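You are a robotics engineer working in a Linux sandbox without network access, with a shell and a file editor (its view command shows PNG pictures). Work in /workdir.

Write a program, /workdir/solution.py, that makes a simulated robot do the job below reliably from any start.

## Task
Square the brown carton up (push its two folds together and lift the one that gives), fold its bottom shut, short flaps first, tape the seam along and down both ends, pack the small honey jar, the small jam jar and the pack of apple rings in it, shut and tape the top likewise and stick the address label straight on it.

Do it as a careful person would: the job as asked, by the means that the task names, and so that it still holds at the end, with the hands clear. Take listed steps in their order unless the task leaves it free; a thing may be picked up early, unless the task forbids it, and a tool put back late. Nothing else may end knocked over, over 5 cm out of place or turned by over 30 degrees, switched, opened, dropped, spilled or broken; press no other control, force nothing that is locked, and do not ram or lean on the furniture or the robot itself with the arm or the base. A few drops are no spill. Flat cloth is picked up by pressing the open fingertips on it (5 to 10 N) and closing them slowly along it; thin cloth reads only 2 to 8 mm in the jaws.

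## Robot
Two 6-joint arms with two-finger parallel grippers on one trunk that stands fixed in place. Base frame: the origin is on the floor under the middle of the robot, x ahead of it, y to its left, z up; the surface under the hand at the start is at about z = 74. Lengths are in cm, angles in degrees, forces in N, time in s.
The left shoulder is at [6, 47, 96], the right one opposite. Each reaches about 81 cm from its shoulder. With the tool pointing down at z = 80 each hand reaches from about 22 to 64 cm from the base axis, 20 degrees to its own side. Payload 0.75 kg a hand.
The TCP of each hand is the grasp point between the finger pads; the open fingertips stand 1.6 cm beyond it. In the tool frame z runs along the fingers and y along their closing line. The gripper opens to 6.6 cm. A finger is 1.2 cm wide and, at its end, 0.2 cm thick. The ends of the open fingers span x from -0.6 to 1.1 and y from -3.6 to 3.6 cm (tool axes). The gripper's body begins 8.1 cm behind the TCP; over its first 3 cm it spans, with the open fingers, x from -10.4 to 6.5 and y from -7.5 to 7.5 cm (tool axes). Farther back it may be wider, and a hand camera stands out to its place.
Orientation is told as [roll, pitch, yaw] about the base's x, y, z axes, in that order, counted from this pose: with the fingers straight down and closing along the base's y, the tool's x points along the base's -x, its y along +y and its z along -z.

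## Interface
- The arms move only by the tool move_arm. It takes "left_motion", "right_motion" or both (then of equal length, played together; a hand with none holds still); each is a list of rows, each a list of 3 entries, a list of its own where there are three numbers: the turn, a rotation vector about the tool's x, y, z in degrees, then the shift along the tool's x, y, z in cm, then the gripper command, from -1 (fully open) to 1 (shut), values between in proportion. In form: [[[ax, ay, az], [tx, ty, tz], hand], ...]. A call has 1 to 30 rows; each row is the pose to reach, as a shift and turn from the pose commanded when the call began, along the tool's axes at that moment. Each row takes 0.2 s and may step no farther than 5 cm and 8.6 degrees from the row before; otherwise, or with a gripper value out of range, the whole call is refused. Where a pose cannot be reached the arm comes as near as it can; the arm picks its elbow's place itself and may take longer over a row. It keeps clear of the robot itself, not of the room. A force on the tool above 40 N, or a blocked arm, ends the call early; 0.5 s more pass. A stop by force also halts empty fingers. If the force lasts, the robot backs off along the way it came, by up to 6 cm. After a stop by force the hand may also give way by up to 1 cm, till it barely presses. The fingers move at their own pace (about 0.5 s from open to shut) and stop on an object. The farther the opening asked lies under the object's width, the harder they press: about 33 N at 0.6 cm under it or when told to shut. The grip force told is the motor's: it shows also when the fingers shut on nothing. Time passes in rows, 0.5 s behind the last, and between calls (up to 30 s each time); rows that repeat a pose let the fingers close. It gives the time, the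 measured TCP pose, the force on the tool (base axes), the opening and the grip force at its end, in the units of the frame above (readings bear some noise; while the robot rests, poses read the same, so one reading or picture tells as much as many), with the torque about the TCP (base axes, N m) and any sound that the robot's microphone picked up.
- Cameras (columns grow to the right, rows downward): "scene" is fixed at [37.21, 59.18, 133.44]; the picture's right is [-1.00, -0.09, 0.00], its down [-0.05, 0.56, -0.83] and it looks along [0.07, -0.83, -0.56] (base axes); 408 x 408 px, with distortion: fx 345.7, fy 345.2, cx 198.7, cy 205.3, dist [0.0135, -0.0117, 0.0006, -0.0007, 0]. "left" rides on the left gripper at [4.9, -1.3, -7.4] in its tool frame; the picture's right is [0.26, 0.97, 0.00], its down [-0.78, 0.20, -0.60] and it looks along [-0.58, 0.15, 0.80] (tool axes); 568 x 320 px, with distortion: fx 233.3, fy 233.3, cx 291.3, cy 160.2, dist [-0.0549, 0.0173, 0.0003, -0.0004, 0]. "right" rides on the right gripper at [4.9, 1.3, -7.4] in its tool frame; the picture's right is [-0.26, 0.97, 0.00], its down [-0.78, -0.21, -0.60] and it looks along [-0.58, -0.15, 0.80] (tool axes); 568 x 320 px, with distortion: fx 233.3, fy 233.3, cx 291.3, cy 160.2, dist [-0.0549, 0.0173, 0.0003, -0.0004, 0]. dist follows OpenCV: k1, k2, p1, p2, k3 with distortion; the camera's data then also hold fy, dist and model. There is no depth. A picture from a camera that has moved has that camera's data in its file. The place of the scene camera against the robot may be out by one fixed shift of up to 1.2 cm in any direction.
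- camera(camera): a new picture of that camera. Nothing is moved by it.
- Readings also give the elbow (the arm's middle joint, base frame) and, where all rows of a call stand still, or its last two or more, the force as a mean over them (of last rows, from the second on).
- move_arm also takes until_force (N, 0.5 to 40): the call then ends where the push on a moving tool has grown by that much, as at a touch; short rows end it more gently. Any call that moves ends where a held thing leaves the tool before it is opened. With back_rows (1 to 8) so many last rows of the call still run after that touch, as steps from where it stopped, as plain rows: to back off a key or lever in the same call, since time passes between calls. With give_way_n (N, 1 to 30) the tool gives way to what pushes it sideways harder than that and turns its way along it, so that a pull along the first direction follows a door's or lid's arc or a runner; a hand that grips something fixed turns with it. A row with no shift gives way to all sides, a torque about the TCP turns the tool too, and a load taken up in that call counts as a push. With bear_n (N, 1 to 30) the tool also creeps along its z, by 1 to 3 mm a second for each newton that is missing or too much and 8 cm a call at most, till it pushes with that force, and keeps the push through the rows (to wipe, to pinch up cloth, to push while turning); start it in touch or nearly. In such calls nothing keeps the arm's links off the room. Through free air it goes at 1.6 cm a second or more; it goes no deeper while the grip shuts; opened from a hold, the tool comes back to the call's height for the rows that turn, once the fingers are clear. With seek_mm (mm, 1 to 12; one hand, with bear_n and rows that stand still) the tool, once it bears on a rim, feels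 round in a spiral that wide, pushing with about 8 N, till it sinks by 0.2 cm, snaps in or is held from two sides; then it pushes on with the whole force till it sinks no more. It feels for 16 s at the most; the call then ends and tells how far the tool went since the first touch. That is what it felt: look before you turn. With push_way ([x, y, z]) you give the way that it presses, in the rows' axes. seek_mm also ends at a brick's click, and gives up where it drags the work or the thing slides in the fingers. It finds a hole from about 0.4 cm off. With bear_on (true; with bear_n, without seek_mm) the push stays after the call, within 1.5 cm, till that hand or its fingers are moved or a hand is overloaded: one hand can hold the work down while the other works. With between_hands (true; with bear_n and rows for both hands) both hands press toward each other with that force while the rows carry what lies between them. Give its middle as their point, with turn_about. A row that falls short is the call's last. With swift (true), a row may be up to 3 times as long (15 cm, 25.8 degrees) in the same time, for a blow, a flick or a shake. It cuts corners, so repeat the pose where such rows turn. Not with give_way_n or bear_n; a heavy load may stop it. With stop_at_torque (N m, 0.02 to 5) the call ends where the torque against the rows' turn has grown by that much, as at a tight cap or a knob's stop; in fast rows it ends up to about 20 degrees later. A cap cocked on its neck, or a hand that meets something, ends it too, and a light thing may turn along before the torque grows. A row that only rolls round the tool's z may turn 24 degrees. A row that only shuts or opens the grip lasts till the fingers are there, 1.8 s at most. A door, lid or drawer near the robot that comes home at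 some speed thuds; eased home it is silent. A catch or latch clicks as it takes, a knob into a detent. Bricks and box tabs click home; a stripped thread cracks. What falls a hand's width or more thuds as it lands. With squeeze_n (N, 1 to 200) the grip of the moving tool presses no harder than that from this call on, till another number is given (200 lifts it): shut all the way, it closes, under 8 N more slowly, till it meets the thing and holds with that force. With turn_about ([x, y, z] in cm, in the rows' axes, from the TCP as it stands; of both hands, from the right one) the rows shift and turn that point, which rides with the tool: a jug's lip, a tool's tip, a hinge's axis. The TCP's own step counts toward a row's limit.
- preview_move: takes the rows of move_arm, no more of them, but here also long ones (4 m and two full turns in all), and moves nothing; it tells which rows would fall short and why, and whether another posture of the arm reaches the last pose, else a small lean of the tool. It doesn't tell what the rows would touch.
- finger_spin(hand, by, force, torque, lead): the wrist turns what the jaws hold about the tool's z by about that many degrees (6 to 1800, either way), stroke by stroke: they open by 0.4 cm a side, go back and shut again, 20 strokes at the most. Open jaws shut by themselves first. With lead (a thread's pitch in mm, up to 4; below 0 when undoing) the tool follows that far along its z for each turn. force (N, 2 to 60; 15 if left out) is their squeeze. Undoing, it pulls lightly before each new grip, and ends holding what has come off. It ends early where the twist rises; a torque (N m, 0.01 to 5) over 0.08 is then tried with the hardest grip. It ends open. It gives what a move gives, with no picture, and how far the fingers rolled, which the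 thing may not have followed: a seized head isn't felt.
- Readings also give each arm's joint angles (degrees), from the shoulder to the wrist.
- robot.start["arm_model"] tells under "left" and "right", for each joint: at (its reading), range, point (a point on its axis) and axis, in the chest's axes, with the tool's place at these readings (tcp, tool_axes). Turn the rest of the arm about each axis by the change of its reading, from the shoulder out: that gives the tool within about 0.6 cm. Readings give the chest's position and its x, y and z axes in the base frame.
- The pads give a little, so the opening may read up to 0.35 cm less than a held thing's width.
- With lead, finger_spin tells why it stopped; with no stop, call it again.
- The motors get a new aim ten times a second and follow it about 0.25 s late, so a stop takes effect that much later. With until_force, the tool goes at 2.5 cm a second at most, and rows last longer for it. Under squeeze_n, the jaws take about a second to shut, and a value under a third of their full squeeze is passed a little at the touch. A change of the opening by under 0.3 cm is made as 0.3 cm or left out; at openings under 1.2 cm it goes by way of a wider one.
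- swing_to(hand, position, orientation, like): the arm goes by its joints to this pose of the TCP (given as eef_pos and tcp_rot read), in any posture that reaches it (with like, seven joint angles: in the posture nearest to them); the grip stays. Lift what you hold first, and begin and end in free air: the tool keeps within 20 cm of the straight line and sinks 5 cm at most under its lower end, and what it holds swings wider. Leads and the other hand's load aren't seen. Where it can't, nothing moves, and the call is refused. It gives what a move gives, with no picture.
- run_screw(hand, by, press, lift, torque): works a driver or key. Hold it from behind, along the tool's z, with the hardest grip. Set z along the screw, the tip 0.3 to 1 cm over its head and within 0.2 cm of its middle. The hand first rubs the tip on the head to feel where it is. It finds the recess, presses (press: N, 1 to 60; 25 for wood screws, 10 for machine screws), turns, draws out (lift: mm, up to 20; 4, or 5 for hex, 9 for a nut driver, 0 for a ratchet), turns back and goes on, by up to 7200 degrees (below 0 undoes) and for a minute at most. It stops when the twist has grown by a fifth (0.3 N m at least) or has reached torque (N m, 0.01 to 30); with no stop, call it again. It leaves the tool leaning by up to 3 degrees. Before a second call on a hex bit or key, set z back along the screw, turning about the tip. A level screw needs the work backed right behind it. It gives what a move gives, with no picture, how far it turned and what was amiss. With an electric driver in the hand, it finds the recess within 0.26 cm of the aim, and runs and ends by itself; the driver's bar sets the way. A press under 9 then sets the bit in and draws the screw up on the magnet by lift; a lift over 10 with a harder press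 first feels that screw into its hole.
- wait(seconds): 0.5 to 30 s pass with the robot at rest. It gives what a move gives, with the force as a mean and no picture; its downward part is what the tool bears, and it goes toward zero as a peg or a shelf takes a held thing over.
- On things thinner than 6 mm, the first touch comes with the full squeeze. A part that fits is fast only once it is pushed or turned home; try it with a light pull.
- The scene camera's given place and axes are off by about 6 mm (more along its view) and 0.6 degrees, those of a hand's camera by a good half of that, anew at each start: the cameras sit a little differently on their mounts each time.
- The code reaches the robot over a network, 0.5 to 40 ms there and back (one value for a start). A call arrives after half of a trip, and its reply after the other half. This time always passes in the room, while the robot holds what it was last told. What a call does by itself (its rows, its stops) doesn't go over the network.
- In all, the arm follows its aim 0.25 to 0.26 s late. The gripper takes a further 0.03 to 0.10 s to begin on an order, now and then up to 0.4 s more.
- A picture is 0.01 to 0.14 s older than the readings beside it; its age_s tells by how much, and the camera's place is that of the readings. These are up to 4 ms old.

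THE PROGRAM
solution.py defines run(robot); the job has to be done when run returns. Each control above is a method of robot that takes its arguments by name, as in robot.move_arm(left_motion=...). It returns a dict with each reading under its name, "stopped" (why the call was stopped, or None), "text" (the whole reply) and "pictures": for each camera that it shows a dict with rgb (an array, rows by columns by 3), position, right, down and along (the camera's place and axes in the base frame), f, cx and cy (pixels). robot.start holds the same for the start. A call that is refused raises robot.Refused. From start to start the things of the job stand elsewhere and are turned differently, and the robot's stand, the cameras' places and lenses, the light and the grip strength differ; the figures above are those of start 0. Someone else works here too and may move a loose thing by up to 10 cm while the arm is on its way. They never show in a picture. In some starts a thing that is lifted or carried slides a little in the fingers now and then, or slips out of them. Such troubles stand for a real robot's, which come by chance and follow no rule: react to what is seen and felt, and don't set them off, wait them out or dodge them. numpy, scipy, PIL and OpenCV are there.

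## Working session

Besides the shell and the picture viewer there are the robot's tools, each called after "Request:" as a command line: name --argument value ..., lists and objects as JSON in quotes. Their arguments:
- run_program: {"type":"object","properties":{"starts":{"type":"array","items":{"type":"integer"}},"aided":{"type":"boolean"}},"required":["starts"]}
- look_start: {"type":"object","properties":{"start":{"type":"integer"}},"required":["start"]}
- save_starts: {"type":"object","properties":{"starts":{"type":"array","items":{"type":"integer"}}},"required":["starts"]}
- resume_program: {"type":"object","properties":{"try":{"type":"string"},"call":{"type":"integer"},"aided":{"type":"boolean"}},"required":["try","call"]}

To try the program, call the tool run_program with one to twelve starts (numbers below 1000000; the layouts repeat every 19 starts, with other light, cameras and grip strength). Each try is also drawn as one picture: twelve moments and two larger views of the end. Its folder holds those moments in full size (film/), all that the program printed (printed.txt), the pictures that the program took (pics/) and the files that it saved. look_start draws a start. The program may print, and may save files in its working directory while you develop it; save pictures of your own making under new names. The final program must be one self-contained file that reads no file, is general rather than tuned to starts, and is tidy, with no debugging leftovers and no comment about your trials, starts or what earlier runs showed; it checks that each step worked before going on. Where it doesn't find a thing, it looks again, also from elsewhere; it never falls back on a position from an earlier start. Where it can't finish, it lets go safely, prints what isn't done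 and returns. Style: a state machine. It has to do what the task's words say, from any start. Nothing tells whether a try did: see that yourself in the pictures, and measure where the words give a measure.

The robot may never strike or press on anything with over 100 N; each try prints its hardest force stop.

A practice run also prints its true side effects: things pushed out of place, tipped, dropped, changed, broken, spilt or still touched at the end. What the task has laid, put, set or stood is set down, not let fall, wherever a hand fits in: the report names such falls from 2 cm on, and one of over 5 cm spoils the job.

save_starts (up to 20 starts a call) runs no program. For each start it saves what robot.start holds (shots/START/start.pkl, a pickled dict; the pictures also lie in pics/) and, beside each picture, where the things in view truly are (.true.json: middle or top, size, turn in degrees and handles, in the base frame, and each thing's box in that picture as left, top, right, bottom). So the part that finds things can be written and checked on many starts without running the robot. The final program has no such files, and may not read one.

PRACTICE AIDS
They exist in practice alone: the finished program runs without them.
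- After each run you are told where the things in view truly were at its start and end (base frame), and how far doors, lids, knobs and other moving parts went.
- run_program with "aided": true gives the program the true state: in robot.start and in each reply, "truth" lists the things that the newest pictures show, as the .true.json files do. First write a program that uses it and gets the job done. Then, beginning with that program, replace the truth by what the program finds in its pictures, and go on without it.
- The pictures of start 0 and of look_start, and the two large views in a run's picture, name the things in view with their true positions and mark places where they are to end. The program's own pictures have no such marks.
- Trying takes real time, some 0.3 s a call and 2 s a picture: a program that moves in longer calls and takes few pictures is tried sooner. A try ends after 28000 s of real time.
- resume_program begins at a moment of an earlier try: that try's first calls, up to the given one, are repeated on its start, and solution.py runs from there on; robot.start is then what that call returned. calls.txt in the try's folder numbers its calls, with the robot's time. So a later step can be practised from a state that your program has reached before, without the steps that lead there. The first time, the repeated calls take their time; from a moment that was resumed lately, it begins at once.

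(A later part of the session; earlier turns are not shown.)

```bash
cd /workdir
wc -c dev/src/*.py; cat dev/src/f_bench.py
```

```text
  3546 dev/src/a_geometry.py
 17333 dev/src/b_robot.py
 17419 dev/src/c_vision.py
  7048 dev/src/d_things.py
  7096 dev/src/e_poses.py
 18299 dev/src/f_bench.py
 52171 dev/src/g_job.py
122912 total
# ---------------------------------------------------------------- getting about and finding things

TABLE_TOP = (pose((40, 0, TABLE - 10)), vec(60, 100, 10), 0)
FURNITURE = [(pose((-10, 0, 60)), vec(25, 70, 23.5), 1.6),  # the robot's base
             (pose((6, -47, 86)), vec(0, 0, 6), 8.5),  # the foot of its right arm
             (pose((70, -12, TABLE), ry(22)) @ pose((10, 0, 15)), vec(10, 36, 20), 0),  # the placard behind the work
             (pose((60, -106, 90)), vec(40, 30, 45), 0)]  # the counter on the right, and what stands on it
WORK_ZONE = vec(40, -16, 82)

Hold = collections.namedtuple("Hold", "what pose least")  # what a hand holds, where it took it, and its least width


def supported(support, least=25, share=0.55):
    """Whether enough of an outline was found where the model puts it."""
    found, open_view = np.sum(support, axis=0)
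    return found >= least and found >= share * open_view


def zone_round(place, span):
    return [(middle - span, middle + span) for middle in place[:2]]


def merit(result):
    """The samples of its outline that a fit has found, less those that it has missed."""
    found, open_view = np.sum(result[2], axis=0)
    return 2 * found - open_view


class Bench:
    """The robot together with what it knows of the things on the table."""

    def __init__(self, robot):
        self.rig = Rig(robot)
        self.arms = self.rig.arms
        self.eyes = Eyes(self.rig)
        self.perches = {}
        self.places = {}  # of the things, by name
        self.carton = None  # the carton's place as the last step should have left it,
        self.before = None  # and as it was last seen
        self.pictures = []  # in which it was last seen
        self.doubted = None  # its place when a glance last failed to confirm it
        self.lost = set()  # things that are no longer at their places
        self.astray = set()  # goods that have slipped from a hand or are not found standing
        self.contents = []  # the solids of what is packed, in the carton's frame
        self.holds = {}  # by hand

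    @property
    def lying(self):
        return len(self.carton) == 4

    @property
    def frame(self):
        """Of the lying carton the middle as it lay flat, of the standing one the middle of its rim."""
        return planar(*self.carton[:3 if self.lying else 4])

    # ------------------------------------------------------------ room to move

    def solids(self, without=()):
        return FURNITURE + [solid for thing in THINGS if thing.name in self.places and thing not in without
                            for solid in thing.solids(self.places[thing.name])]

    def carton_solids(self):
        return [] if self.carton is None else [carton_solid(carton_model(self.carton))]

    def room(self, hand, poses, solids, gap=OPEN):
        """The least room that a hand has at some poses; six degrees of reach count as a centimetre."""
        slack = min(self.arms[hand].slack(M) for M in poses) / 6
        return slack if slack < -1 else min(slack, clearance(np.vstack([apply(M, hand_points(gap)) for M in poses]), solids))

    def travel(self, hand, way):
        other = self.arms[HANDS[hand == "left"]]
        M, joints, _ = other.chain(other.q)
        fore = pose((joints[2] + joints[3]) / 2, aim(joints[3] - joints[2], Z + X))
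        body = [(M @ pose((-3, 0, -14)), vec(10, 7.5, 6.5), 1), (M @ pose((0, 0, -3)), vec(2, 4, 4.6), 1), (fore, vec(0, 0, 15), 5)]
        self.rig.travel(hand, way, [TABLE_TOP] + self.solids() + self.carton_solids() + body)

    def open_air(self, hand, M, floor=93):
        """Whether a pose is easy to take and well above everything on the table."""
        arm = self.arms[hand]
        q, points = arm.solve(M), apply(M, hand_points())
        return arm.margin(q) > 8 and q[4] > 20 and np.all(points > (16, -66, floor)) and points[:, 0].max() < 60

    def choose_perches(self, scene):
        """For each idle hand a pose from which it sees the work without hiding it from the scene camera."""
        zone = cv2.convexHull(scene.project(grid([26, 56], [-38, 0], [TABLE, 91]))[0].astype(np.float32))
        for hand, ys in (("left", (36, 44, 52)), ("right", (-28, -34))):
            arm, options = self.arms[hand], []
            for offset in grid([-20, -10, 0, 10], ys, [22, 30, 38, 46]):
                for roll in heading(offset) + vec(40, 90, 140):
                    M = self.eyes.viewpoint(hand, WORK_ZONE, offset, roll)
                    if self.open_air(hand, M, 98):
                        q = arm.solve(M)
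                        pixels = scene.project(np.vstack([arm.body(q), np.linspace(arm.shoulder, arm.chain(q)[1][2], 12)]))[0]
                        inside = vec(*(cv2.pointPolygonTest(zone, (float(u), float(v)), True) for u, v in pixels))
                        options.append((np.maximum(inside + 12, 0).mean() + np.linalg.norm(offset) / 20 + abs(q[[3, 5]]).sum() / 300, M))
            self.perches[hand] = min(options, key=lambda option: option[0])[1]

    def perched(self, hand):
        return np.all(vec(*distance(self.arms[hand].tool, self.perches[hand])) < (5, 12))

    def park(self, *hands):
        for hand in hands:
            if not self.perched(hand):
                self.travel(hand, [self.perches[hand]])
            if self.arms[hand].jaws != OPEN:
                self.rig.go(hand, jaws=OPEN, hold=1, squeeze_n=200)

    def withdraw(self, hand):
        """Draw an empty hand back and up from whatever it touches."""
        M = self.arms[hand].tool
        if apply(M, hand_points())[:, 2].min() < 96:
            self.rig.go(hand, [M, shifted(backed(M, 2), Z), shifted(backed(M, 5), 8 * Z)], 0, step=1.5)

    # ------------------------------------------------------------ holding

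    def miss(self, hand):
        """Where a hand's fingertips are, from where they were sent."""
        arm = self.arms[hand]
        return apply(arm.tool, Z * TIP) - apply(arm.goal, Z * TIP)

    def grip(self, hand, what, squeeze, least, most):
        """Shut a hand on something of a known width."""
        self.holds[hand] = Hold(what, self.arms[hand].goal, least)
        self.rig.go(hand, jaws=0, hold=6, squeeze_n=squeeze)
        if self.arms[hand].gap > most:
            self.release(hand, OPEN)
            raise Trouble(f"the {hand} hand has not met the {what} as it should")
        self.check_grip(hand)

    def holding(self, hand):
        return hand in self.holds and self.arms[hand].gap >= self.holds[hand].least

    def check_grip(self, hand):
        if not self.holding(hand):
            raise Trouble(f"the {hand} hand, open by {self.arms[hand].gap} cm, does not hold the {self.holds[hand].what}")

    def release(self, hand, jaws):
        del self.holds[hand]
        self.rig.go(hand, jaws=min(jaws, OPEN), hold=3, squeeze_n=200)

    # ------------------------------------------------------------ looking

    def look(self):
        """Pictures from the scene camera and from each hand that rests on its perch."""
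        return [self.eyes.take(eye) for eye in ["scene"] + [hand for hand in HANDS if self.perched(hand)]]

    def views(self, hand, target, count, reach=(34, 44), side=Z, scatter=0, slant=45):
        """Pictures of a target's side from postures that differ as much as they can."""
        arm, chance, options = self.arms[hand], self.eyes.chance, []
        floor = 93 if self.carton is None or self.lying and self.carton[3] < 20 else 102
        for _ in range(900):
            offset = rz(chance.uniform(0, 360)) @ ry(chance.uniform(0, slant)) @ Z * chance.uniform(*reach)
            M = self.eyes.viewpoint(hand, target + scatter * chance.uniform((-1, -1, 0), (1, 1, 0)), offset, chance.uniform(0, 360))
            if unit(offset) @ side > 0.4 and self.open_air(hand, M, floor):
                options.append((M, arm.solve(M) * (2, 1, 1, 1, 1.5, 0.4)))
        chosen = options[:1]
        while 0 < len(chosen) < count:
            chosen.append(max(options, key=lambda option: min(np.linalg.norm(option[1] - q) for _, q in chosen)))
        pictures = []
        for M, _ in sorted(chosen, key=lambda option: option[1][5]):
            self.travel(hand, [M])
            pictures.append(self.eyes.take(hand))
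        return pictures

    def find_flat(self, pictures):
        """The place of the flat carton, or None."""
        place, _, support = max((fit(CARTON, lying_carton, place, (3, 3, 8), pictures, reaches=(22, 14, 9, 6, 4, 3))
                                 for place in search(CARTON, lying_carton, ((30, 66), (-40, 10)), range(-150, -29, 10), pictures)), key=merit)
        return place if supported(support, 50) else None

    def fit_carton(self, guess):
        if len(guess) == 4:
            return fit(CARTON, lying_carton, guess, (2, 2, 5, 10), self.pictures)
        guess = np.r_[guess[:3], RIM_ON_BOTTOM if on_bottom(guess) else RIM_ON_FLAPS, guess[4:]]
        return fit(CARTON, standing_carton, guess, (2, 2, 5, 0.15, 3, 10, 10, 10, 10), self.pictures)

    def match_carton(self):
        """The best fit of the carton: it is as the last step should have left it, or as before, or somewhere around."""
        guesses = [self.carton] + ([] if np.array_equal(self.carton, self.before) else [self.before])
        best = max(map(self.fit_carton, guesses), key=merit)
        if supported(best[2], share=0.7):
            return best
        if self.lying:
            guesses += [np.r_[self.carton[:3], corner] for corner in (2, 25, 50, 90) if abs(corner - self.carton[3]) > 12]
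        starts = [np.r_[start, guess[3:]] for guess in guesses
                  for start in search(CARTON, lambda place: carton_model(np.r_[place, guess[3:]]), zone_round(guess, 15),
                                      guess[2] + np.arange(-90, 90, 15), self.pictures, 2)]
        return max(best, *map(self.fit_carton, starts), key=merit)

    def find_carton(self):
        """Renew the carton's place. If it does not show, and the hands are idle, they look for it from other sides."""
        self.pictures = self.look()
        place, _, support = self.match_carton()
        if not supported(support) and all(map(self.perched, HANDS)):
            self.pictures = []
            for hand in HANDS:
                self.pictures += self.views(hand, vec(*self.carton[:2], 82), 2)
                self.park(hand)
            place, _, support = self.match_carton()
        if not supported(support):
            raise Trouble("the carton is not found")
        if len(place) > 4 and not -160 < place[2] < 20:
            place = np.r_[place[:2], wrap(place[2] + 70, 180) - 70, place[3:5], np.roll(place[5:], 2)]
        self.carton, self.before = place, place.copy()

    def confirm_carton(self, leeway=1.2):
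        """See by a glance that the carton is as it should be. A doubt that a good look has laid to rest is not raised again."""
        self.pictures = self.look()
        place, _, support = self.fit_carton(self.carton)
        off = np.any(abs(place - self.carton)[:4] > vec(1, 1, 4, 6) * leeway) or not supported(support, 0, 0.45)
        known = self.doubted is not None and len(self.doubted) == len(place) and np.all(abs(self.doubted - self.carton)[:4] < (0.7, 0.7, 2, 5))
        if off and support[:, 1].sum() > 40 and not known:
            self.doubted = self.carton.copy()
            raise Trouble("the carton is not as it should be")

    def approach(self, hand, way):
        """Bring a hand to the start of a way at the carton, which may have been moved meanwhile."""
        self.travel(hand, way)
        self.confirm_carton()

    def gone(self, thing):
        """Whether the latest pictures show that a thing is no longer at its place."""
        before = self.places[thing.name]
        pictures = self.unhidden(self.pictures, before)
        if not pictures:
            return False
        place, _, support = fit(thing.parts, thing.model, before, (1, 1, 5, 0.1), pictures, reaches=(6, 4, 3))
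        shares = [found / open_view for found, open_view in support if open_view >= 12]
        return bool(shares) and (max(shares) < 0.55 or np.linalg.norm(place[:2] - before[:2]) > 1.5)

    def unhidden(self, pictures, place):
        """Those pictures in which the carton does not stand in the way to a place."""
        target = vec(*place[:2], TABLE + 5)
        solids = carton_panels(carton_model(self.carton)) if self.in_carton(place) else self.carton_solids()
        return [picture for picture in pictures if not solids or clearance(np.linspace(target, picture.pose[:3, 3], 40), solids) > 1.5]

    def in_carton(self, place):
        return self.carton is not None and on_bottom(self.carton) and np.all(abs(apply(inverse(self.frame), (*place[:2], 0))[:2]) < (10, 7))

    def refine(self, thing, place, pictures, spread=(1.5, 1.5, 10, 0.4), reaches=(9, 6, 4, 3, 3)):
        """The thing's place near the given one, how well the pictures show it there, and their support."""
        pictures = self.unhidden(pictures, place) or pictures
        place, _, support = fit(thing.parts, thing.model, place, spread, pictures, reaches=reaches)
        alike = np.mean([likeness(picture, thing.parts, thing.model(place), np.zeros((1, 3))) for picture in pictures])
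        return place, max(alike, 0) * support[:, 0].sum(), support

    def best_match(self, thing, zone, pictures):
        """The place in a zone at which the pictures best show a thing, and how well they do. No two goods share a place."""
        others = [self.places[name] for name in set(PACKING) & set(self.places) - self.lost - {thing.name}]
        taken = [place[:2] for place in others + [apply(self.frame, M[:3, 3]) for M, _, _ in self.contents] if thing.name in PACKING]

        def best(starts):
            options = (self.refine(thing, np.r_[start, thing.foot], pictures) for start in starts)
            return max(((place, quality * all(np.linalg.norm(place[:2] - spot) > 4 for spot in taken)) for place, quality, _ in options),
                       key=lambda option: option[1])

        place = best(thing.likely_places(zone, pictures, len(taken)))[0]
        return best(place[:3] + rz(place[2]) @ shift for shift in (0 * X, 2.5 * X, -2.5 * X, 2.5 * Y, -2.5 * Y, 180 * Z))

    def find_things(self, things, hand):
        """Look for things where they were last or where such things stand, then all over the table."""
        missing = list(things)
        for attempt in range(3):
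            known = [self.places[thing.name][:2] for thing in missing if thing.name in self.places]
            target = np.mean(known or np.transpose(missing[0].zone), axis=0)
            pictures = [self.eyes.take("scene")] + self.views(hand, vec(*target, 78), 4, (32 + 4 * attempt, 40 + 4 * attempt))
            for thing in list(missing):
                zone = zone_round(self.places[thing.name], 15) if thing.name in self.places else thing.zone
                place, quality = self.best_match(thing, WHOLE_TABLE if attempt == 2 else zone, pictures)
                if quality > thing.quality:
                    self.places[thing.name] = place
                    self.lost.discard(thing.name)
                    missing.remove(thing)
            self.park(hand)
            if not missing:
                return
        self.astray |= {thing.name for thing in missing} & set(PACKING) & set(self.places)
        raise Trouble("not found: " + ", ".join(thing.name for thing in missing))

    def best_kind(self, kinds, zone, pictures):
        """Of the ways in which a thing may lie, the one that the pictures best show in a zone; its place, and whether to believe it."""
        kind, place, quality = max(((kind, *self.best_match(kind, zone, pictures)) for kind in kinds), key=lambda option: option[2])
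        return kind, place, quality > kind.quality

    def find_fallen(self, kinds, hand):
        """Look all around where a thing fell, then closely at the likeliest spot. Returns which of its kinds lies there."""
        place = self.places[kinds[0].name]
        for span, count in ((32, 7), (5, 4)):
            pictures = [self.eyes.take("scene")] + self.views(hand, vec(*place[:2], 78), count, scatter=span / 2)
            zone = [np.clip(ends, *limits) for ends, limits in zip(zone_round(place, span), WHOLE_TABLE)]
            kind, place, found = self.best_kind(kinds, zone, pictures)
        if not found:
            raise Trouble(f"the fallen {kind.name} is not found")
        self.places[kind.name] = place
        return kind

    def close_look(self, thing, hand):
        """Renew a thing's place from the hand that hovers over it. Returns by how much that moves it."""
        before = self.places[thing.name]
        pictures = [self.eyes.take("scene"), self.eyes.take(hand)]
        place, _, support = self.refine(thing, before, pictures, (1, 1, 5, 0.1), (14, 9, 6, 4, 3))
        if not supported(support[-1:], 7, 0.35):
            self.find_things([thing], hand)
            raise Trouble(f"the {thing.name} had to be looked for anew")
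        self.places[thing.name] = place
        return planar(*place) @ inverse(planar(*before))

    def tape_seen(self):
        """For spots along the tape's track, from the near wall over the top to the far wall: whether they differ from the card beside them."""
        track = np.r_[-13.3, -11.6, np.linspace(-9, 9, 10), 11.6, 13.3]
        u = np.clip(track, -10.35, 10.35)
        spots = np.stack(np.broadcast_arrays(u[:, None], vec(-4.2, -1, 1, 4.2), (CARD + abs(u) - abs(track))[:, None]), -1)
        normals = np.where((abs(track) > 10.35)[:, None], np.sign(u)[:, None] * X, Z)
        contrast = np.zeros(len(track))
        for picture in self.pictures:
            pixels, seen = picture.project(apply(self.frame, spots))
            rays = apply(inverse(self.frame), picture.pose[:3, 3]) - spots[:, 0]
            facing = (rays * normals).sum(1) > 0.12 * np.linalg.norm(rays, axis=1)
            light = np.log(picture.sample(picture.rgb, pixels) + 5)
            light -= light.mean(2, keepdims=True)
            differences = np.linalg.norm(light[:, [1, 2]] - light[:, [0, 3]], axis=2).min(1)
            contrast = np.maximum(contrast, differences * (facing & seen.all(1) & (picture.share("dark", pixels).max(1) < 0.5)))
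        return contrast
```

View /workdir/runs/086_start407/film.png

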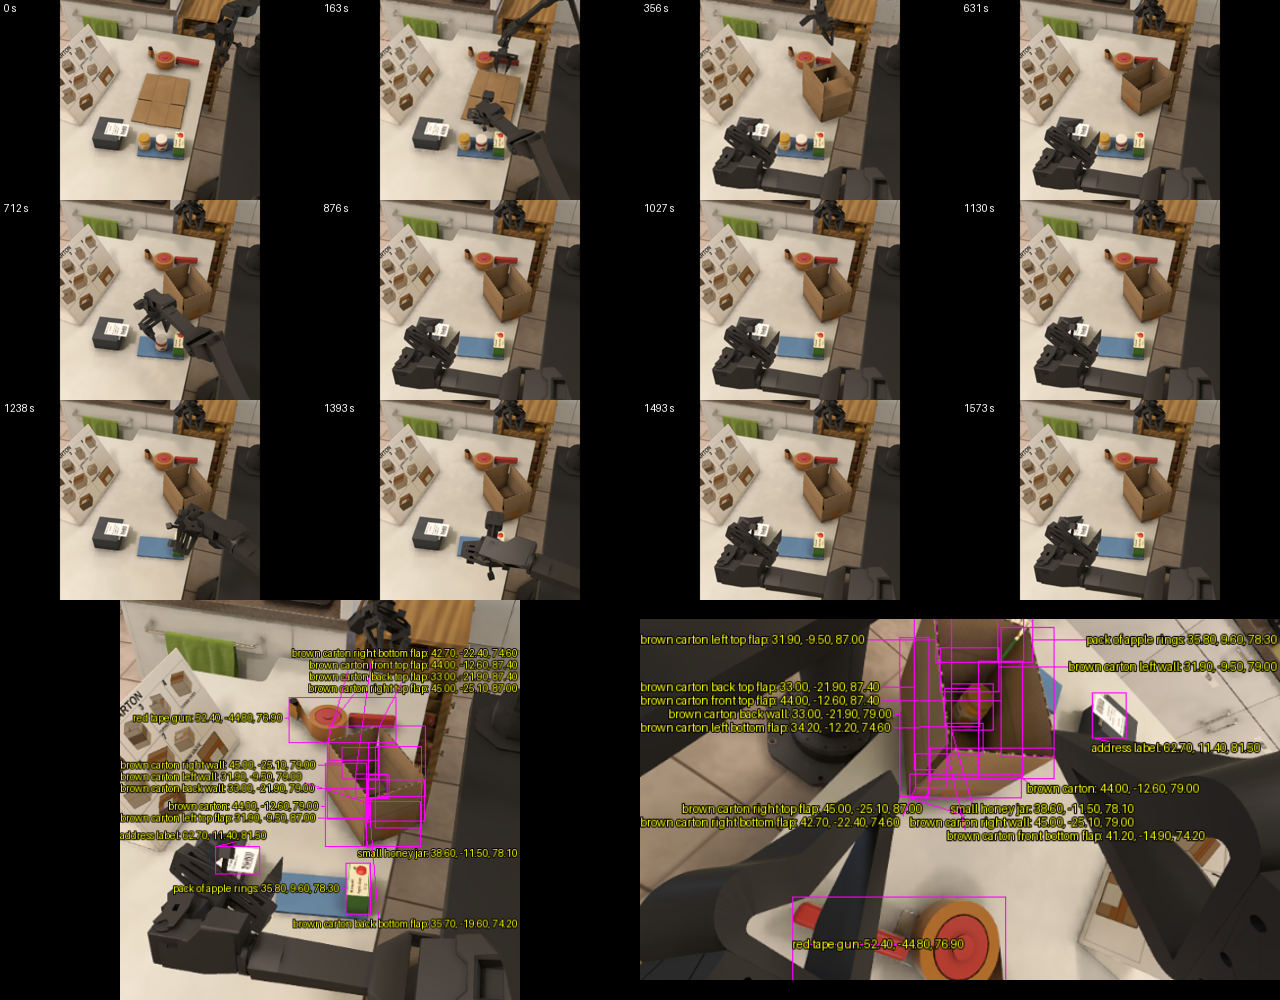

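```bash
cd /workdir; sed -n 1,470p dev/src/g_job.py
```

```text
# ---------------------------------------------------------------- the job

FLAT = grid(np.linspace(-17, 17, 18), np.linspace(-12, 12, 13), [0.5])
GUN_ASIDE = -50  # the y at which the tape gun is out of the flat carton's way
STEPS = ("the carton is not squared up", "its bottom is not taped shut", "the goods are not all packed", "its top is not taped shut",
         "the label is not stuck on", "the tape gun is not back in its place")
MOST_VISITS = collections.defaultdict(lambda: 10, assess=110, recover=16, align=24, choose_good=30, hand_over=12, put_in=12, take_stock=16,
                                      fold_short=14, fetch_gun=12, survey=4)


class Job(Bench):
    """The state machine. Each state is a method that returns the name of the next one."""

    def __init__(self, robot):
        super().__init__(robot)
        self.visits = collections.Counter()
        self.spot = None  # where the standing carton is worked on
        self.gun_home = None
        self.gun_held = gun_in_hand(HANGING)
        self.gun_fallen = False
        self.gun_kind = GUN  # how it lies then
        self.strips = 0  # laid on the side that is up
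        self.fresh_tape = False  # whether the last of them is still to be checked
        self.taped = 0  # sides
        self.labelled = False
        self.good = None  # the one that is being packed
        self.packed = []
        self.disturbed = False  # whether one of these has fallen in
        self.doubts = collections.Counter()  # how often each thing has seemed to be gone

    def run(self):
        state = "survey"
        while state != "done":
            state = self.step(state)

    def step(self, state):
        self.visits[state] += 1
        if self.visits[state] > MOST_VISITS[state]:
            print(f"{state}: tried too often")
            return "give_up"
        try:
            return getattr(self, state)()
        except Exception as trouble:
            print(f"{state}: {trouble}")
            return "recover"

    def assess(self):
        """Look at the carton and choose the step that it needs next."""
        if self.carton is None:
            return "survey"
        if self.labelled:
            return "fetch_gun" if self.gun_fallen else "done"
        if self.gun_home is None or self.lost - self.astray:
            return "take_stock"
        self.find_carton()
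        if self.astray:
            return "find_good"
        if self.fresh_tape:
            return "check_tape"
        if self.gun_fallen and self.taped < 2:
            return "fetch_gun"
        needed = [FEEDER, *GOODS] + [GUN] * (self.taped < 2)
        self.lost = {thing.name for thing in needed if thing.name in self.places and self.doubts[thing.name] < 3 and self.gone(thing)}
        if self.lost:
            self.doubts.update(self.lost)
            return "take_stock"
        if self.lying:
            return "stand_up" if self.carton[3] > 82 else "align"
        upright = on_bottom(self.carton)
        if self.taped > upright:
            return "take_label" if upright else "turn_over"
        packing = upright and len(self.packed) < len(GOODS)
        if self.carton[NEAR_LONG] < 25 and np.any(abs(self.carton[:3] - self.spot) > vec(1.5, 1.5, 5) * (1 if packing else 1.7)):
            return "turn_round"
        if packing:
            return "choose_good"
        if self.carton[SHORTS].min() < 35:
            return "fold_short"
        if self.carton[FAR_LONG] < 25:
            return "fold_far_long"
        return "fold_near_long" if self.carton[NEAR_LONG] < 25 else "press_shut"

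    def recover(self):
        """After a setback: put back what is still held, and draw both hands away."""
        for hand, hold in list(self.holds.items()):
            if not self.holding(hand):
                if hold.what in self.places:
                    self.places[hold.what] = np.r_[self.arms[hand].tool[:2, 3], self.places[hold.what][2:]]
                self.gun_fallen |= hold.what == GUN.name
                self.astray |= {hold.what} & set(PACKING)
                del self.holds[hand]
            elif hold.what == GUN.name:
                return "return_gun"
            else:
                self.put_back(hand)
        for hand in HANDS:
            self.withdraw(hand)
        if self.perches:
            self.park(*HANDS)
        return "assess"

    def put_back(self, hand):
        """Set what a hand holds down where the hand took it."""
        M, here = self.holds[hand].pose, self.arms[hand].tool
        if distance(here, M)[0] > 3:
            height = max(here[2, 3], M[2, 3] + 8, 102 if self.holds[hand].what in PACKING else 0)
            self.rig.go(hand, shifted(here, Z * (height - here[2, 3])), 0)
            self.rig.glide(hand, shifted(M, Z * (height - M[2, 3])))
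            self.rig.go(hand, shifted(M, 2 * Z))
        self.rig.go(hand, M, 0, step=0.5)
        self.release(hand, self.arms[hand].gap + 3)

    def give_up(self):
        """Let go of everything as gently as can be, and tell what is not done."""
        for hand in HANDS:
            with contextlib.suppress(Trouble):
                if self.holding(hand) and self.holds[hand].what == GUN.name:
                    self.lay_gun_down()
                elif self.holding(hand):
                    self.put_back(hand)
            with contextlib.suppress(Trouble):
                self.withdraw(hand)
        done = (self.carton is not None and not self.lying, self.taped > 0, len(self.packed) == len(GOODS), self.taped > 1,
                self.labelled, not self.gun_fallen)
        print("Not finished:", "; ".join(step for step, is_done in zip(STEPS, done) if not is_done))
        return "done"

    # ------------------------------------------------------------ taking stock

    def survey(self):
        """Learn from views of the flat carton what the arms and cameras are off by."""
        self.choose_perches(self.eyes.take("scene"))
        self.park(*HANDS)
        pictures = self.look()
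        if self.visits["survey"] > 1:
            pictures = self.views("right", WORK_ZONE, 3, scatter=10)
        place = next((place for place in (self.find_flat([picture]) for picture in pictures) if place is not None), None)
        if place is None:
            raise Trouble("the carton is not found")
        for hand in HANDS:
            pictures += self.views(hand, vec(*place[:2], TABLE), 8)
            self.park(hand)
        pictures.append(self.eyes.take("scene"))
        place, support = self.eyes.calibrate(CARTON, lying_carton, place, pictures)
        if not supported(support) or not supported(support[-1:]):
            raise Trouble("the views of the carton do not agree")
        self.carton = self.before = np.r_[place, 2]
        return "take_stock"

    def take_stock(self):
        """Find the things that have not been seen yet or are no longer at their places."""
        at_home = self.gun_home is None or np.array_equal(self.gun_home, self.places[GUN.name])
        for hand, things in (("right", [GUN]), ("left", [FEEDER, BOARD, PACK, HONEY, JAM])):
            wanted = [thing for thing in things if thing.name in self.lost - self.astray or thing.name not in [*self.places, *self.packed]]
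            if wanted:
                self.find_things(wanted, hand)
        if at_home:
            self.gun_home = self.places[GUN.name]
        return "assess"

    # ------------------------------------------------------------ squaring the carton up

    def squaring_choices(self, C):
        """For the carton lying at C: the room for the right hand, then the best lean of the left one and the best slide."""
        solids = self.solids()
        yield self.room("right", [C @ fold_lift(2), backed(C @ fold_lift(2, 1), 4)], solids, HALF_OPEN), 0
        room, lean = max((min(self.room("left", [C @ fold_stop(2, lean, slide) for slide in (0, -0.7)], solids, HALF_OPEN), 2)
                          - abs(lean - 20) / 40, lean) for lean in (15, 20, 25))
        yield room, lean
        overbent = apply(C, carton_points(lying_carton((0, 0, 0, 135))))
        yield max((min(self.room("left", [C @ fold_stop(corner, lean, slide * ramp(corner, 45, 85)) for corner in (55, 70, 85, 95)], solids, HALF_OPEN),
                       self.room("right", [C @ fold_lift(corner, slide * ramp(corner, 45, 85)) for corner in (15, 30, 70, 135)], solids, HALF_OPEN),
                       clearance(overbent + slide * C[:3, 0], solids), self.best_pinch(C @ pose((slide - 7, 0, 0)))[0], 2) - slide / 40,
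                   slide) for slide in (0, 4, 8, 12))

    def best_pinch(self, T):
        """The room and the way for taking the tube that lies at T by a flap."""
        ways = [[T @ M for M in flap_pinch(turn)] for turn in (0, 15, 30)]
        return max(((min(self.room("right", way, self.solids(), 5.3), 2), way) for way in ways), key=lambda option: option[0])

    def align(self):
        """Slide the flat carton to where both hands have room at its folds."""
        if self.carton[3] > 12 or self.visits["align"] > 5 + 3 * self.visits["square"]:
            return "square"
        C, here, solids = self.frame, self.carton[:3], self.solids()
        columns = [(M, half + 30 * Z, radius) for M, half, radius in solids]
        now = min(clearance(apply(C, FLAT), columns), 0.8)

        def apart(places):
            return 2.5 + 5 * (clearance(np.vstack([apply(planar(*place), FLAT) for place in places]), columns) - now)

        def track(place):
            tracks = ([here + (place - here) * s + bulge * 4 * s * (1 - s) for s in np.linspace(0, 1, 7)] for bulge in grid([0, -3, 3], [0, -2, 2], [0]))
            return max(tracks, key=lambda places: min(apart(places), 2))

        def rooms(place):
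            yield apply(planar(*place), grid([-19], [-2, 2], [0]))[:, 0].min() - TABLE_EDGE + 1
            yield apart([place])
            yield from (room for room, _ in self.squaring_choices(planar(*place)))
            yield apart(track(place))

        places = [here] + [place for place in grid(np.arange(36, 55, 1.5), np.arange(-32, -4, 1.5), range(-120, -29, 6))
                           if np.any(abs(place - here) > (1, 1, 6))]
        target, room = best_of(places, lambda place: 0.02 * np.linalg.norm((place - here) * (1, 1, 0.3)) + 0.7 * (place is not here), rooms, 2)
        if room < 0.8 and self.places[GUN.name][1] > GUN_ASIDE - 5:
            return "clear_gun"
        if target is here:
            return "square"
        contact = apply(C, (2, 0, 2 * CARD))
        ahead, moves = unit((contact - self.arms["right"].shoulder) * (1, 1, 0)), [planar(*place) @ inverse(C) for place in track(target)]
        options = [tip(contact + 0.6 * sin(lean) * Z, leaning(lean, ahead, -ahead)) for lean in (0, 12, 24)]
        M = max(options, key=lambda M: min(self.room("right", [M, moves[-1] @ M], solids), 2))
        way = [D @ M for D in moves]
        self.approach("right", [backed(M, 9)] + way)
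        self.rig.go("right", backed(M, 1.5))
        self.rig.go("right", M, -14 * Z, step=0.5)
        for _ in range(3):
            pull = way[-1][:3, 3] - way[0][:3, 3]
            self.rig.go("right", way, -14 * Z + 5 * pull / max(np.linalg.norm(pull), 3), step=1, turn=3, hold=1)
            self.carton = np.r_[target, 2]
            self.find_carton()
            M = way[-1]
            way = [M, planar(*target) @ inverse(self.frame) @ M]
            if np.all(abs(self.carton[:3] - target) < (0.7, 0.7, 2.5)) or self.room("right", way[1:], solids) < 0:
                break
        self.rig.go("right", [backed(M, 1), backed(M, 9)], 0)
        self.park("right")
        return "assess"

    def clear_gun(self):
        """Slide the tape gun aside, out of the carton's way."""
        M = self.grip_gun()
        shift = min(GUN_ASIDE - self.places[GUN.name][1], -7) * Y
        self.rig.go("right", [shifted(M, 0.2 * Z), shifted(M, shift + 0.2 * Z), shifted(M, shift)], step=1, squeeze_n=200)
        self.places[GUN.name] = self.places[GUN.name] + np.r_[shift, 0]
        self.release("right", 4.6)
        self.rig.go("right", shifted(M, shift + 10 * Z))
        self.park("right")
        return "assess"

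    def square(self):
        """Push the folds together and lift the right one, with the left hand as a stop."""
        C, start = self.frame, self.carton[3] if self.carton[3] > 8 else 2
        u = C[:3, 0]
        _, lean, slide = (choice for _, choice in self.squaring_choices(C))
        ready = {"left": C @ fold_stop(start, lean, -0.9), "right": C @ fold_lift(start, 1.2)}
        self.travel("left", [backed(ready["left"], 12), ready["left"], C @ fold_stop(85, lean, slide)])
        self.approach("right", [backed(ready["right"], 12), ready["right"], C @ fold_lift(45), C @ fold_lift(138, slide)])
        self.rig.move({hand: (shifted(backed(M, 0.5), Z), 0, HALF_OPEN) for hand, M in ready.items()})
        self.rig.move({hand: (M, -2 * Z, None) for hand, M in ready.items()}, step=0.5, hold=1, insist=True)
        self.rig.move({"left": (C @ fold_stop(start, lean, 0.1), 2 * u - 2 * Z, None), "right": (C @ fold_lift(start), -5 * u - Z, None)},
                      step=0.4, hold=1, insist=True)
        self.arms["left"].settle()

        def push(corner):
            return np.interp(corner, [8, 17, 24, 32, 45, 75], [19 + 2 * min(self.visits["square"], 4), 15, 11, 8, 6, 4])

        def lift(corners, stops=None, slides=0):
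            self.rig.move({"left": (stops, [push(corner) * u / 2 - 2 * Z * (stops is None) for corner in corners], None),
                           "right": ([C @ fold_lift(*stage) for stage in np.broadcast(corners, slides)],
                                     [-push(corner) * u - 5 * Z * ramp(corner, 30, 85) for corner in corners], None)}, step=0.4, hold=1, insist=True)
            if abs(self.miss("right") @ u) > 2.5:
                raise Trouble("the carton does not open")

        lift([start])
        C = shifted(C, u * np.clip(self.miss("right") @ u, -2, 1))
        for corners in ((5, 8, 12), (17, 24, 32, 45)):
            if corners[-1] > start:
                lift([corner for corner in corners if corner > start])
        self.carton[3] = max(start, 45)
        self.confirm_carton(3)
        corners = np.linspace(max(start, 45), 85, 5)
        slides = np.linspace(0, slide, 5)
        stay = self.arms["left"].goal @ inverse(fold_stop(start, lean))
        lift(corners, [stay @ fold_stop(corner, lean, shift) for corner, shift in zip(corners, slides)], slides)
        self.carton += np.r_[slide * u[:2], 0, 85 - self.carton[3]]
        self.confirm_carton(3)
        return "overbend"

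    def overbend(self):
        """Bend the tube over so far that it springs back square."""
        C = self.arms["right"].goal @ inverse(fold_lift(85))
        M, u = self.arms["left"].goal @ inverse(fold_stop(85)) @ fold_stop(95), C[:3, 0]
        self.rig.move({"left": (M, u, None), "right": (C @ fold_lift(95), -3 * u - 8 * Z, None)}, step=0.5, turn=3, insist=True)
        self.carton[3] = 95
        self.rig.wait(4)
        self.rig.go("left", backed(M, 3), 0, step=0.5, insist=True)
        self.rig.go("left", [shifted(backed(M, 4), 12 * Z), shifted(backed(M, 8), 22 * Z)], insist=True)
        self.confirm_carton(3)
        self.rig.go("right", [C @ fold_lift(corner) for corner in (105, 112, 122, 132, 139)], -2 * u - 8 * Z, step=0.5, insist=True)
        self.rig.wait(5)
        back = [shifted(C @ fold_lift(corner), u + Z) for corner in (135, 120, 105, 90)]
        self.rig.go("right", back + [backed(C @ fold_lift(85), 12)], 0, step=1.5)
        self.carton[3] = 88
        self.park(*HANDS)
        return "assess"

    def work_spot(self, rim):
        """Where the carton, with its rim at this height, is best folded and taped: x, y and yaw."""
        emptied = GOODS if rim == RIM_ON_BOTTOM else ()
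        beside_gun = self.solids((GUN, *emptied))
        solids = beside_gun + GUN.solids(self.gun_home)
        guns = [gun_at(*stage[:3]) for stage in TO_WALL[1:] + UP_WALL[1:] + DOWN_WALL[-2:] + CUT[-1:] + AWAY]
        outline = carton_points(standing_carton(vec(0, 0, 0, rim, 90, 0, 0, 0, 0))) - rim * Z

        def rooms(place):
            F = planar(*place, rim)
            yield clearance(apply(F, outline), self.solids() + solids) - 1
            yield self.room("right", [F @ G @ inverse(self.gun_held) for G in guns], beside_gun, 2.3)
            yield clearance(np.vstack([apply(F @ G, GUN_POINTS) for G in guns]), beside_gun)
            yield self.room("left", [F @ M for M in (long_ramp(1, 0), long_ramp(1, 82), longs_hold(45)[0], longs_hold(90)[0], side_hold(0.6))], solids)
            yield self.room("right", [F @ M for M in (short_hook(1, 0), short_hook(-1, 0), short_hook(-1, 104), long_ramp(-1, 0), long_ramp(-1, 82))], solids)
            if rim == RIM_ON_FLAPS:
                yield min(self.room(hand, [F @ pose((0, 0, -6)) @ corner_grip(end, 40, away) for away in (0, 4)], solids)
                          for hand, end in zip(HANDS, (-1, 1)))

        places = grid(np.arange(36, 45), np.arange(-26, -7), range(-66, -33, 4))
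        return best_of(places, lambda place: 0.03 * np.linalg.norm((place - (39, -17, -50)) * (1, 1, 0.3)), rooms, 2)

    def stand_up(self):
        """Take the tube by a bottom flap and stand it bottom up."""
        C, corner = self.frame, self.carton[3]
        _, way = self.best_pinch(C @ pose((14 * cos(corner) - 7, 0, 14 * sin(corner) - 14)))
        M = way[-1]
        middle = C @ pose((7 * cos(corner) - 7, 0, CARD + 7 * sin(corner)))
        self.spot, _ = self.work_spot(RIM_ON_FLAPS)
        held = inverse(middle) @ M
        lifted = [shifted(M, 5 * Z), shifted(about(M[:3, 3], C[:3, 0], -20) @ M, 16 * Z)]
        down = planar(*self.spot, TABLE + 11.9) @ pose(R=rx(-90)) @ held
        self.approach("right", way + lifted + self.arms["right"].glide_way(lifted[-1], shifted(down, 9 * Z)))
        self.rig.go("right", way, jaws=5.3, step=1.5, turn=4)
        self.grip("right", "carton", 200, 0.05, 0.8)
        self.carton = np.r_[self.spot, RIM_ON_FLAPS, 180 - corner, np.zeros(4)]
        self.rig.go("right", lifted, step=1.5, turn=4)
        self.rig.glide("right", shifted(down, 9 * Z))
        self.rig.go("right", shifted(down, 2 * Z))
        self.rig.go("right", down, step=0.5)
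        self.release("right", 4.5)
        self.rig.go("right", shifted(down, 9 * Z))
        self.park("right")
        return "assess"

    # ------------------------------------------------------------ shutting one side

    def fold_short(self):
        """Hook a short flap that still stands and bend it well over."""
        F, end, angles = self.frame, 1 if self.carton[FAR_SHORT] < 35 else -1, np.linspace(0, 104, 18)
        way = [F @ short_hook(end, angle) for angle in angles]
        self.approach("right", [shifted(way[0], 6 * Z)] + way[::6])
        self.rig.go("right", shifted(way[0], Z), jaws=0, hold=1)
        self.rig.go("right", way[0], -9 * Z, step=0.5)
        self.rig.go("right", way, [-Z * np.interp(angle, [10, 55, 85], [10, 9, 3]) - 2 * end * cos(angle) * F[:3, 0] for angle in angles], step=0.5)
        self.rig.wait(3)
        self.rig.go("right", shifted(way[-1], 13 * Z), 0)
        self.carton[FAR_SHORT if end > 0 else NEAR_SHORT] = 55
        self.park("right")
        return "assess"

    def wedge(self, hand, side):
        """Lay a hand across a long flap and wedge that inward. Returns the way back."""
        F, angles = self.frame, np.linspace(0, 82, 21)
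        way = [F @ long_ramp(side, angle) for angle in angles]
        back = -way[0][:3, 2]
        self.travel(hand, [shifted(way[0], 4 * back + 6 * Z)] + way[::5])
        if hand == "right":
            self.confirm_carton()
        self.rig.go(hand, shifted(way[0], 1.2 * Z), jaws=0, hold=1)
        self.rig.go(hand, way[0], -8 * Z, step=0.5)
        self.rig.go(hand, way, [-Z * np.interp(angle, [30, 70], [11, 6]) - 2 * side * cos(angle) * F[:3, 1] for angle in angles], step=0.5)
        self.carton[SHORTS] = 84
        self.carton[FAR_LONG if side > 0 else NEAR_LONG] = 46
        return [shifted(way[i], 1.5 * Z) for i in (16, 12, 8)] + [shifted(way[8], 7 * back + 7 * Z)]

    def fold_far_long(self):
        """Hold both short flaps down with the right hand and fold the far long one over them with the left."""
        F = self.frame
        self.approach("right", [F @ shorts_hold(12), F @ shorts_hold(0)])
        self.rig.go("right", F @ shorts_hold(5))
        self.rig.go("right", F @ shorts_hold(-0.1, -4.6), -5 * Z, step=0.5)
        back = self.wedge("left", 1)
        self.rig.go("right", [F @ shorts_hold(10, -3), F @ shorts_hold(14, 4)], 0)
        self.rig.wait(4)
        self.rig.go("left", back, 0, step=1.5)
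        self.park(*HANDS)
        return "assess"

    def fold_near_long(self):
        back = self.wedge("right", -1)
        self.rig.wait(4)
        self.rig.go("right", back, 0, step=1.5)
        self.park("right")
        return "assess"

    def press_shut(self):
        """Press both long flaps flat with the left hand, which stays on them."""
        F = self.frame
        angles = (45, 55, 65, 75, 90)
        way, openings = zip(*((F @ M, opening) for M, opening in map(longs_hold, angles)))
        self.approach("left", [shifted(way[0], 8 * Z), way[-1], F @ side_hold(0.6)])
        self.rig.go("left", shifted(way[0], 1.5 * Z))
        self.rig.go("left", way[0], -8 * Z, step=0.5)
        self.rig.go("left", way, [-Z * np.interp(angle, [45, 90], [9, 19]) for angle in angles], openings, step=0.4, hold=1)
        self.carton[LONGS + SHORTS] = 90
        self.find_carton()
        if self.miss("left")[2] > 1 or self.carton[LONGS].min() < 75:
            raise Trouble("the flaps do not lie flat")
        self.before[LONGS] = 46
        return "take_gun"

    def grip_gun(self):
        """Grip the lying gun by its handle, close to the roll."""
        arm = self.arms["right"]

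        def grip_pose():
            q = arm.solve(planar(*self.places[GUN.name]) @ pose(2.9 * Z) @ GUN_GRIP, None if self.perched("right") else arm.q)
            return arm.forward(np.r_[q[:5], np.clip(q[5] - arm.offset[5], -171, 171) + arm.offset[5]])

        self.park("right")
        M = grip_pose()
        self.travel("right", [backed(M, 10), M])
        self.close_look(GUN, "right")
        M = grip_pose()
        self.rig.go("right", [backed(M, 6), M], jaws=4.6, step=1.5)
        self.grip("right", GUN.name, 15, 1.7, 2.9)
        return M

    def take_gun(self):
        """Lift the gun; it swings down between the fingertips until its handle rests against the hand."""
        M = self.grip_gun()
        ahead = M[:3, 0]
        top = shifted(M, 25 * Z + 6 * ahead)
        self.rig.go("right", [shifted(M, 13 * Z + 4 * ahead), top], 3 * Z, step=1)
        self.rig.go("right", about(top[:3, 3], np.cross(Z, ahead), -25) @ top)
        self.rig.go("right", hold=6, squeeze_n=200)
        self.gun_held = gun_in_hand(HANGING)
        self.rig.glide("right", self.frame @ gun_at(17, 8, 0) @ inverse(self.gun_held))
        self.check_grip("right")
        return "tape"

    def see_gun(self):
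        """Renew how the gun sits in the hand."""
        pictures, M = [self.eyes.take("scene"), self.eyes.take("right")], self.arms["right"].tool
        seat, _, support = fit(GUN.parts, lambda seat: [M @ gun_in_hand(seat) @ pose(-2.9 * Z)] * len(GUN.parts), HANGING,
                               (8, 1.5, 0.3, 1, 1.5), pictures, reaches=(40, 25, 16, 10, 8, 6))
        if not supported(support[-1:]):
            raise Trouble("the tape gun does not hang as it should")
        self.gun_held = gun_in_hand(seat)

    def roll(self, stages, step=0.5, shift=(0, 0), **options):
        """Take the gun through some stages of its stroke, shifted along u and z."""
        F, poses, loads = self.frame, [], []
        for u, z, tilt, along, up in stages:
            G = F @ gun_at(u + shift[0], z + shift[1], tilt)
            M, push = G @ inverse(self.gun_held), F[:3, :3] @ (along, 0, up)
            torque = np.cross(apply(G, NOSE) - M[:3, 3], push) + np.cross(apply(G, 2 * X) - M[:3, 3], 3 * Z)
            poses.append(M)
            loads.append(np.r_[push + 3 * Z, torque / 100])
        self.rig.go("right", poses, loads, step=step, turn=4, **options)

    def roller(self):
        return apply(inverse(self.frame) @ self.arms["right"].tool @ self.gun_held, NOSE)

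    def climb_far_wall(self):
        """Feel for the far wall, and roll up it until the roller gives way over its edge."""
        self.roll(ON_WALL[:1], 0.4)
        shift = (0, 0)
        for _ in range(2):
            self.roll(ON_WALL[1:], 0.4, shift, hold=3)
            wall = self.roller()[0]
            shift = (np.clip(wall - 11.4, -1, 0.5), 0)
```

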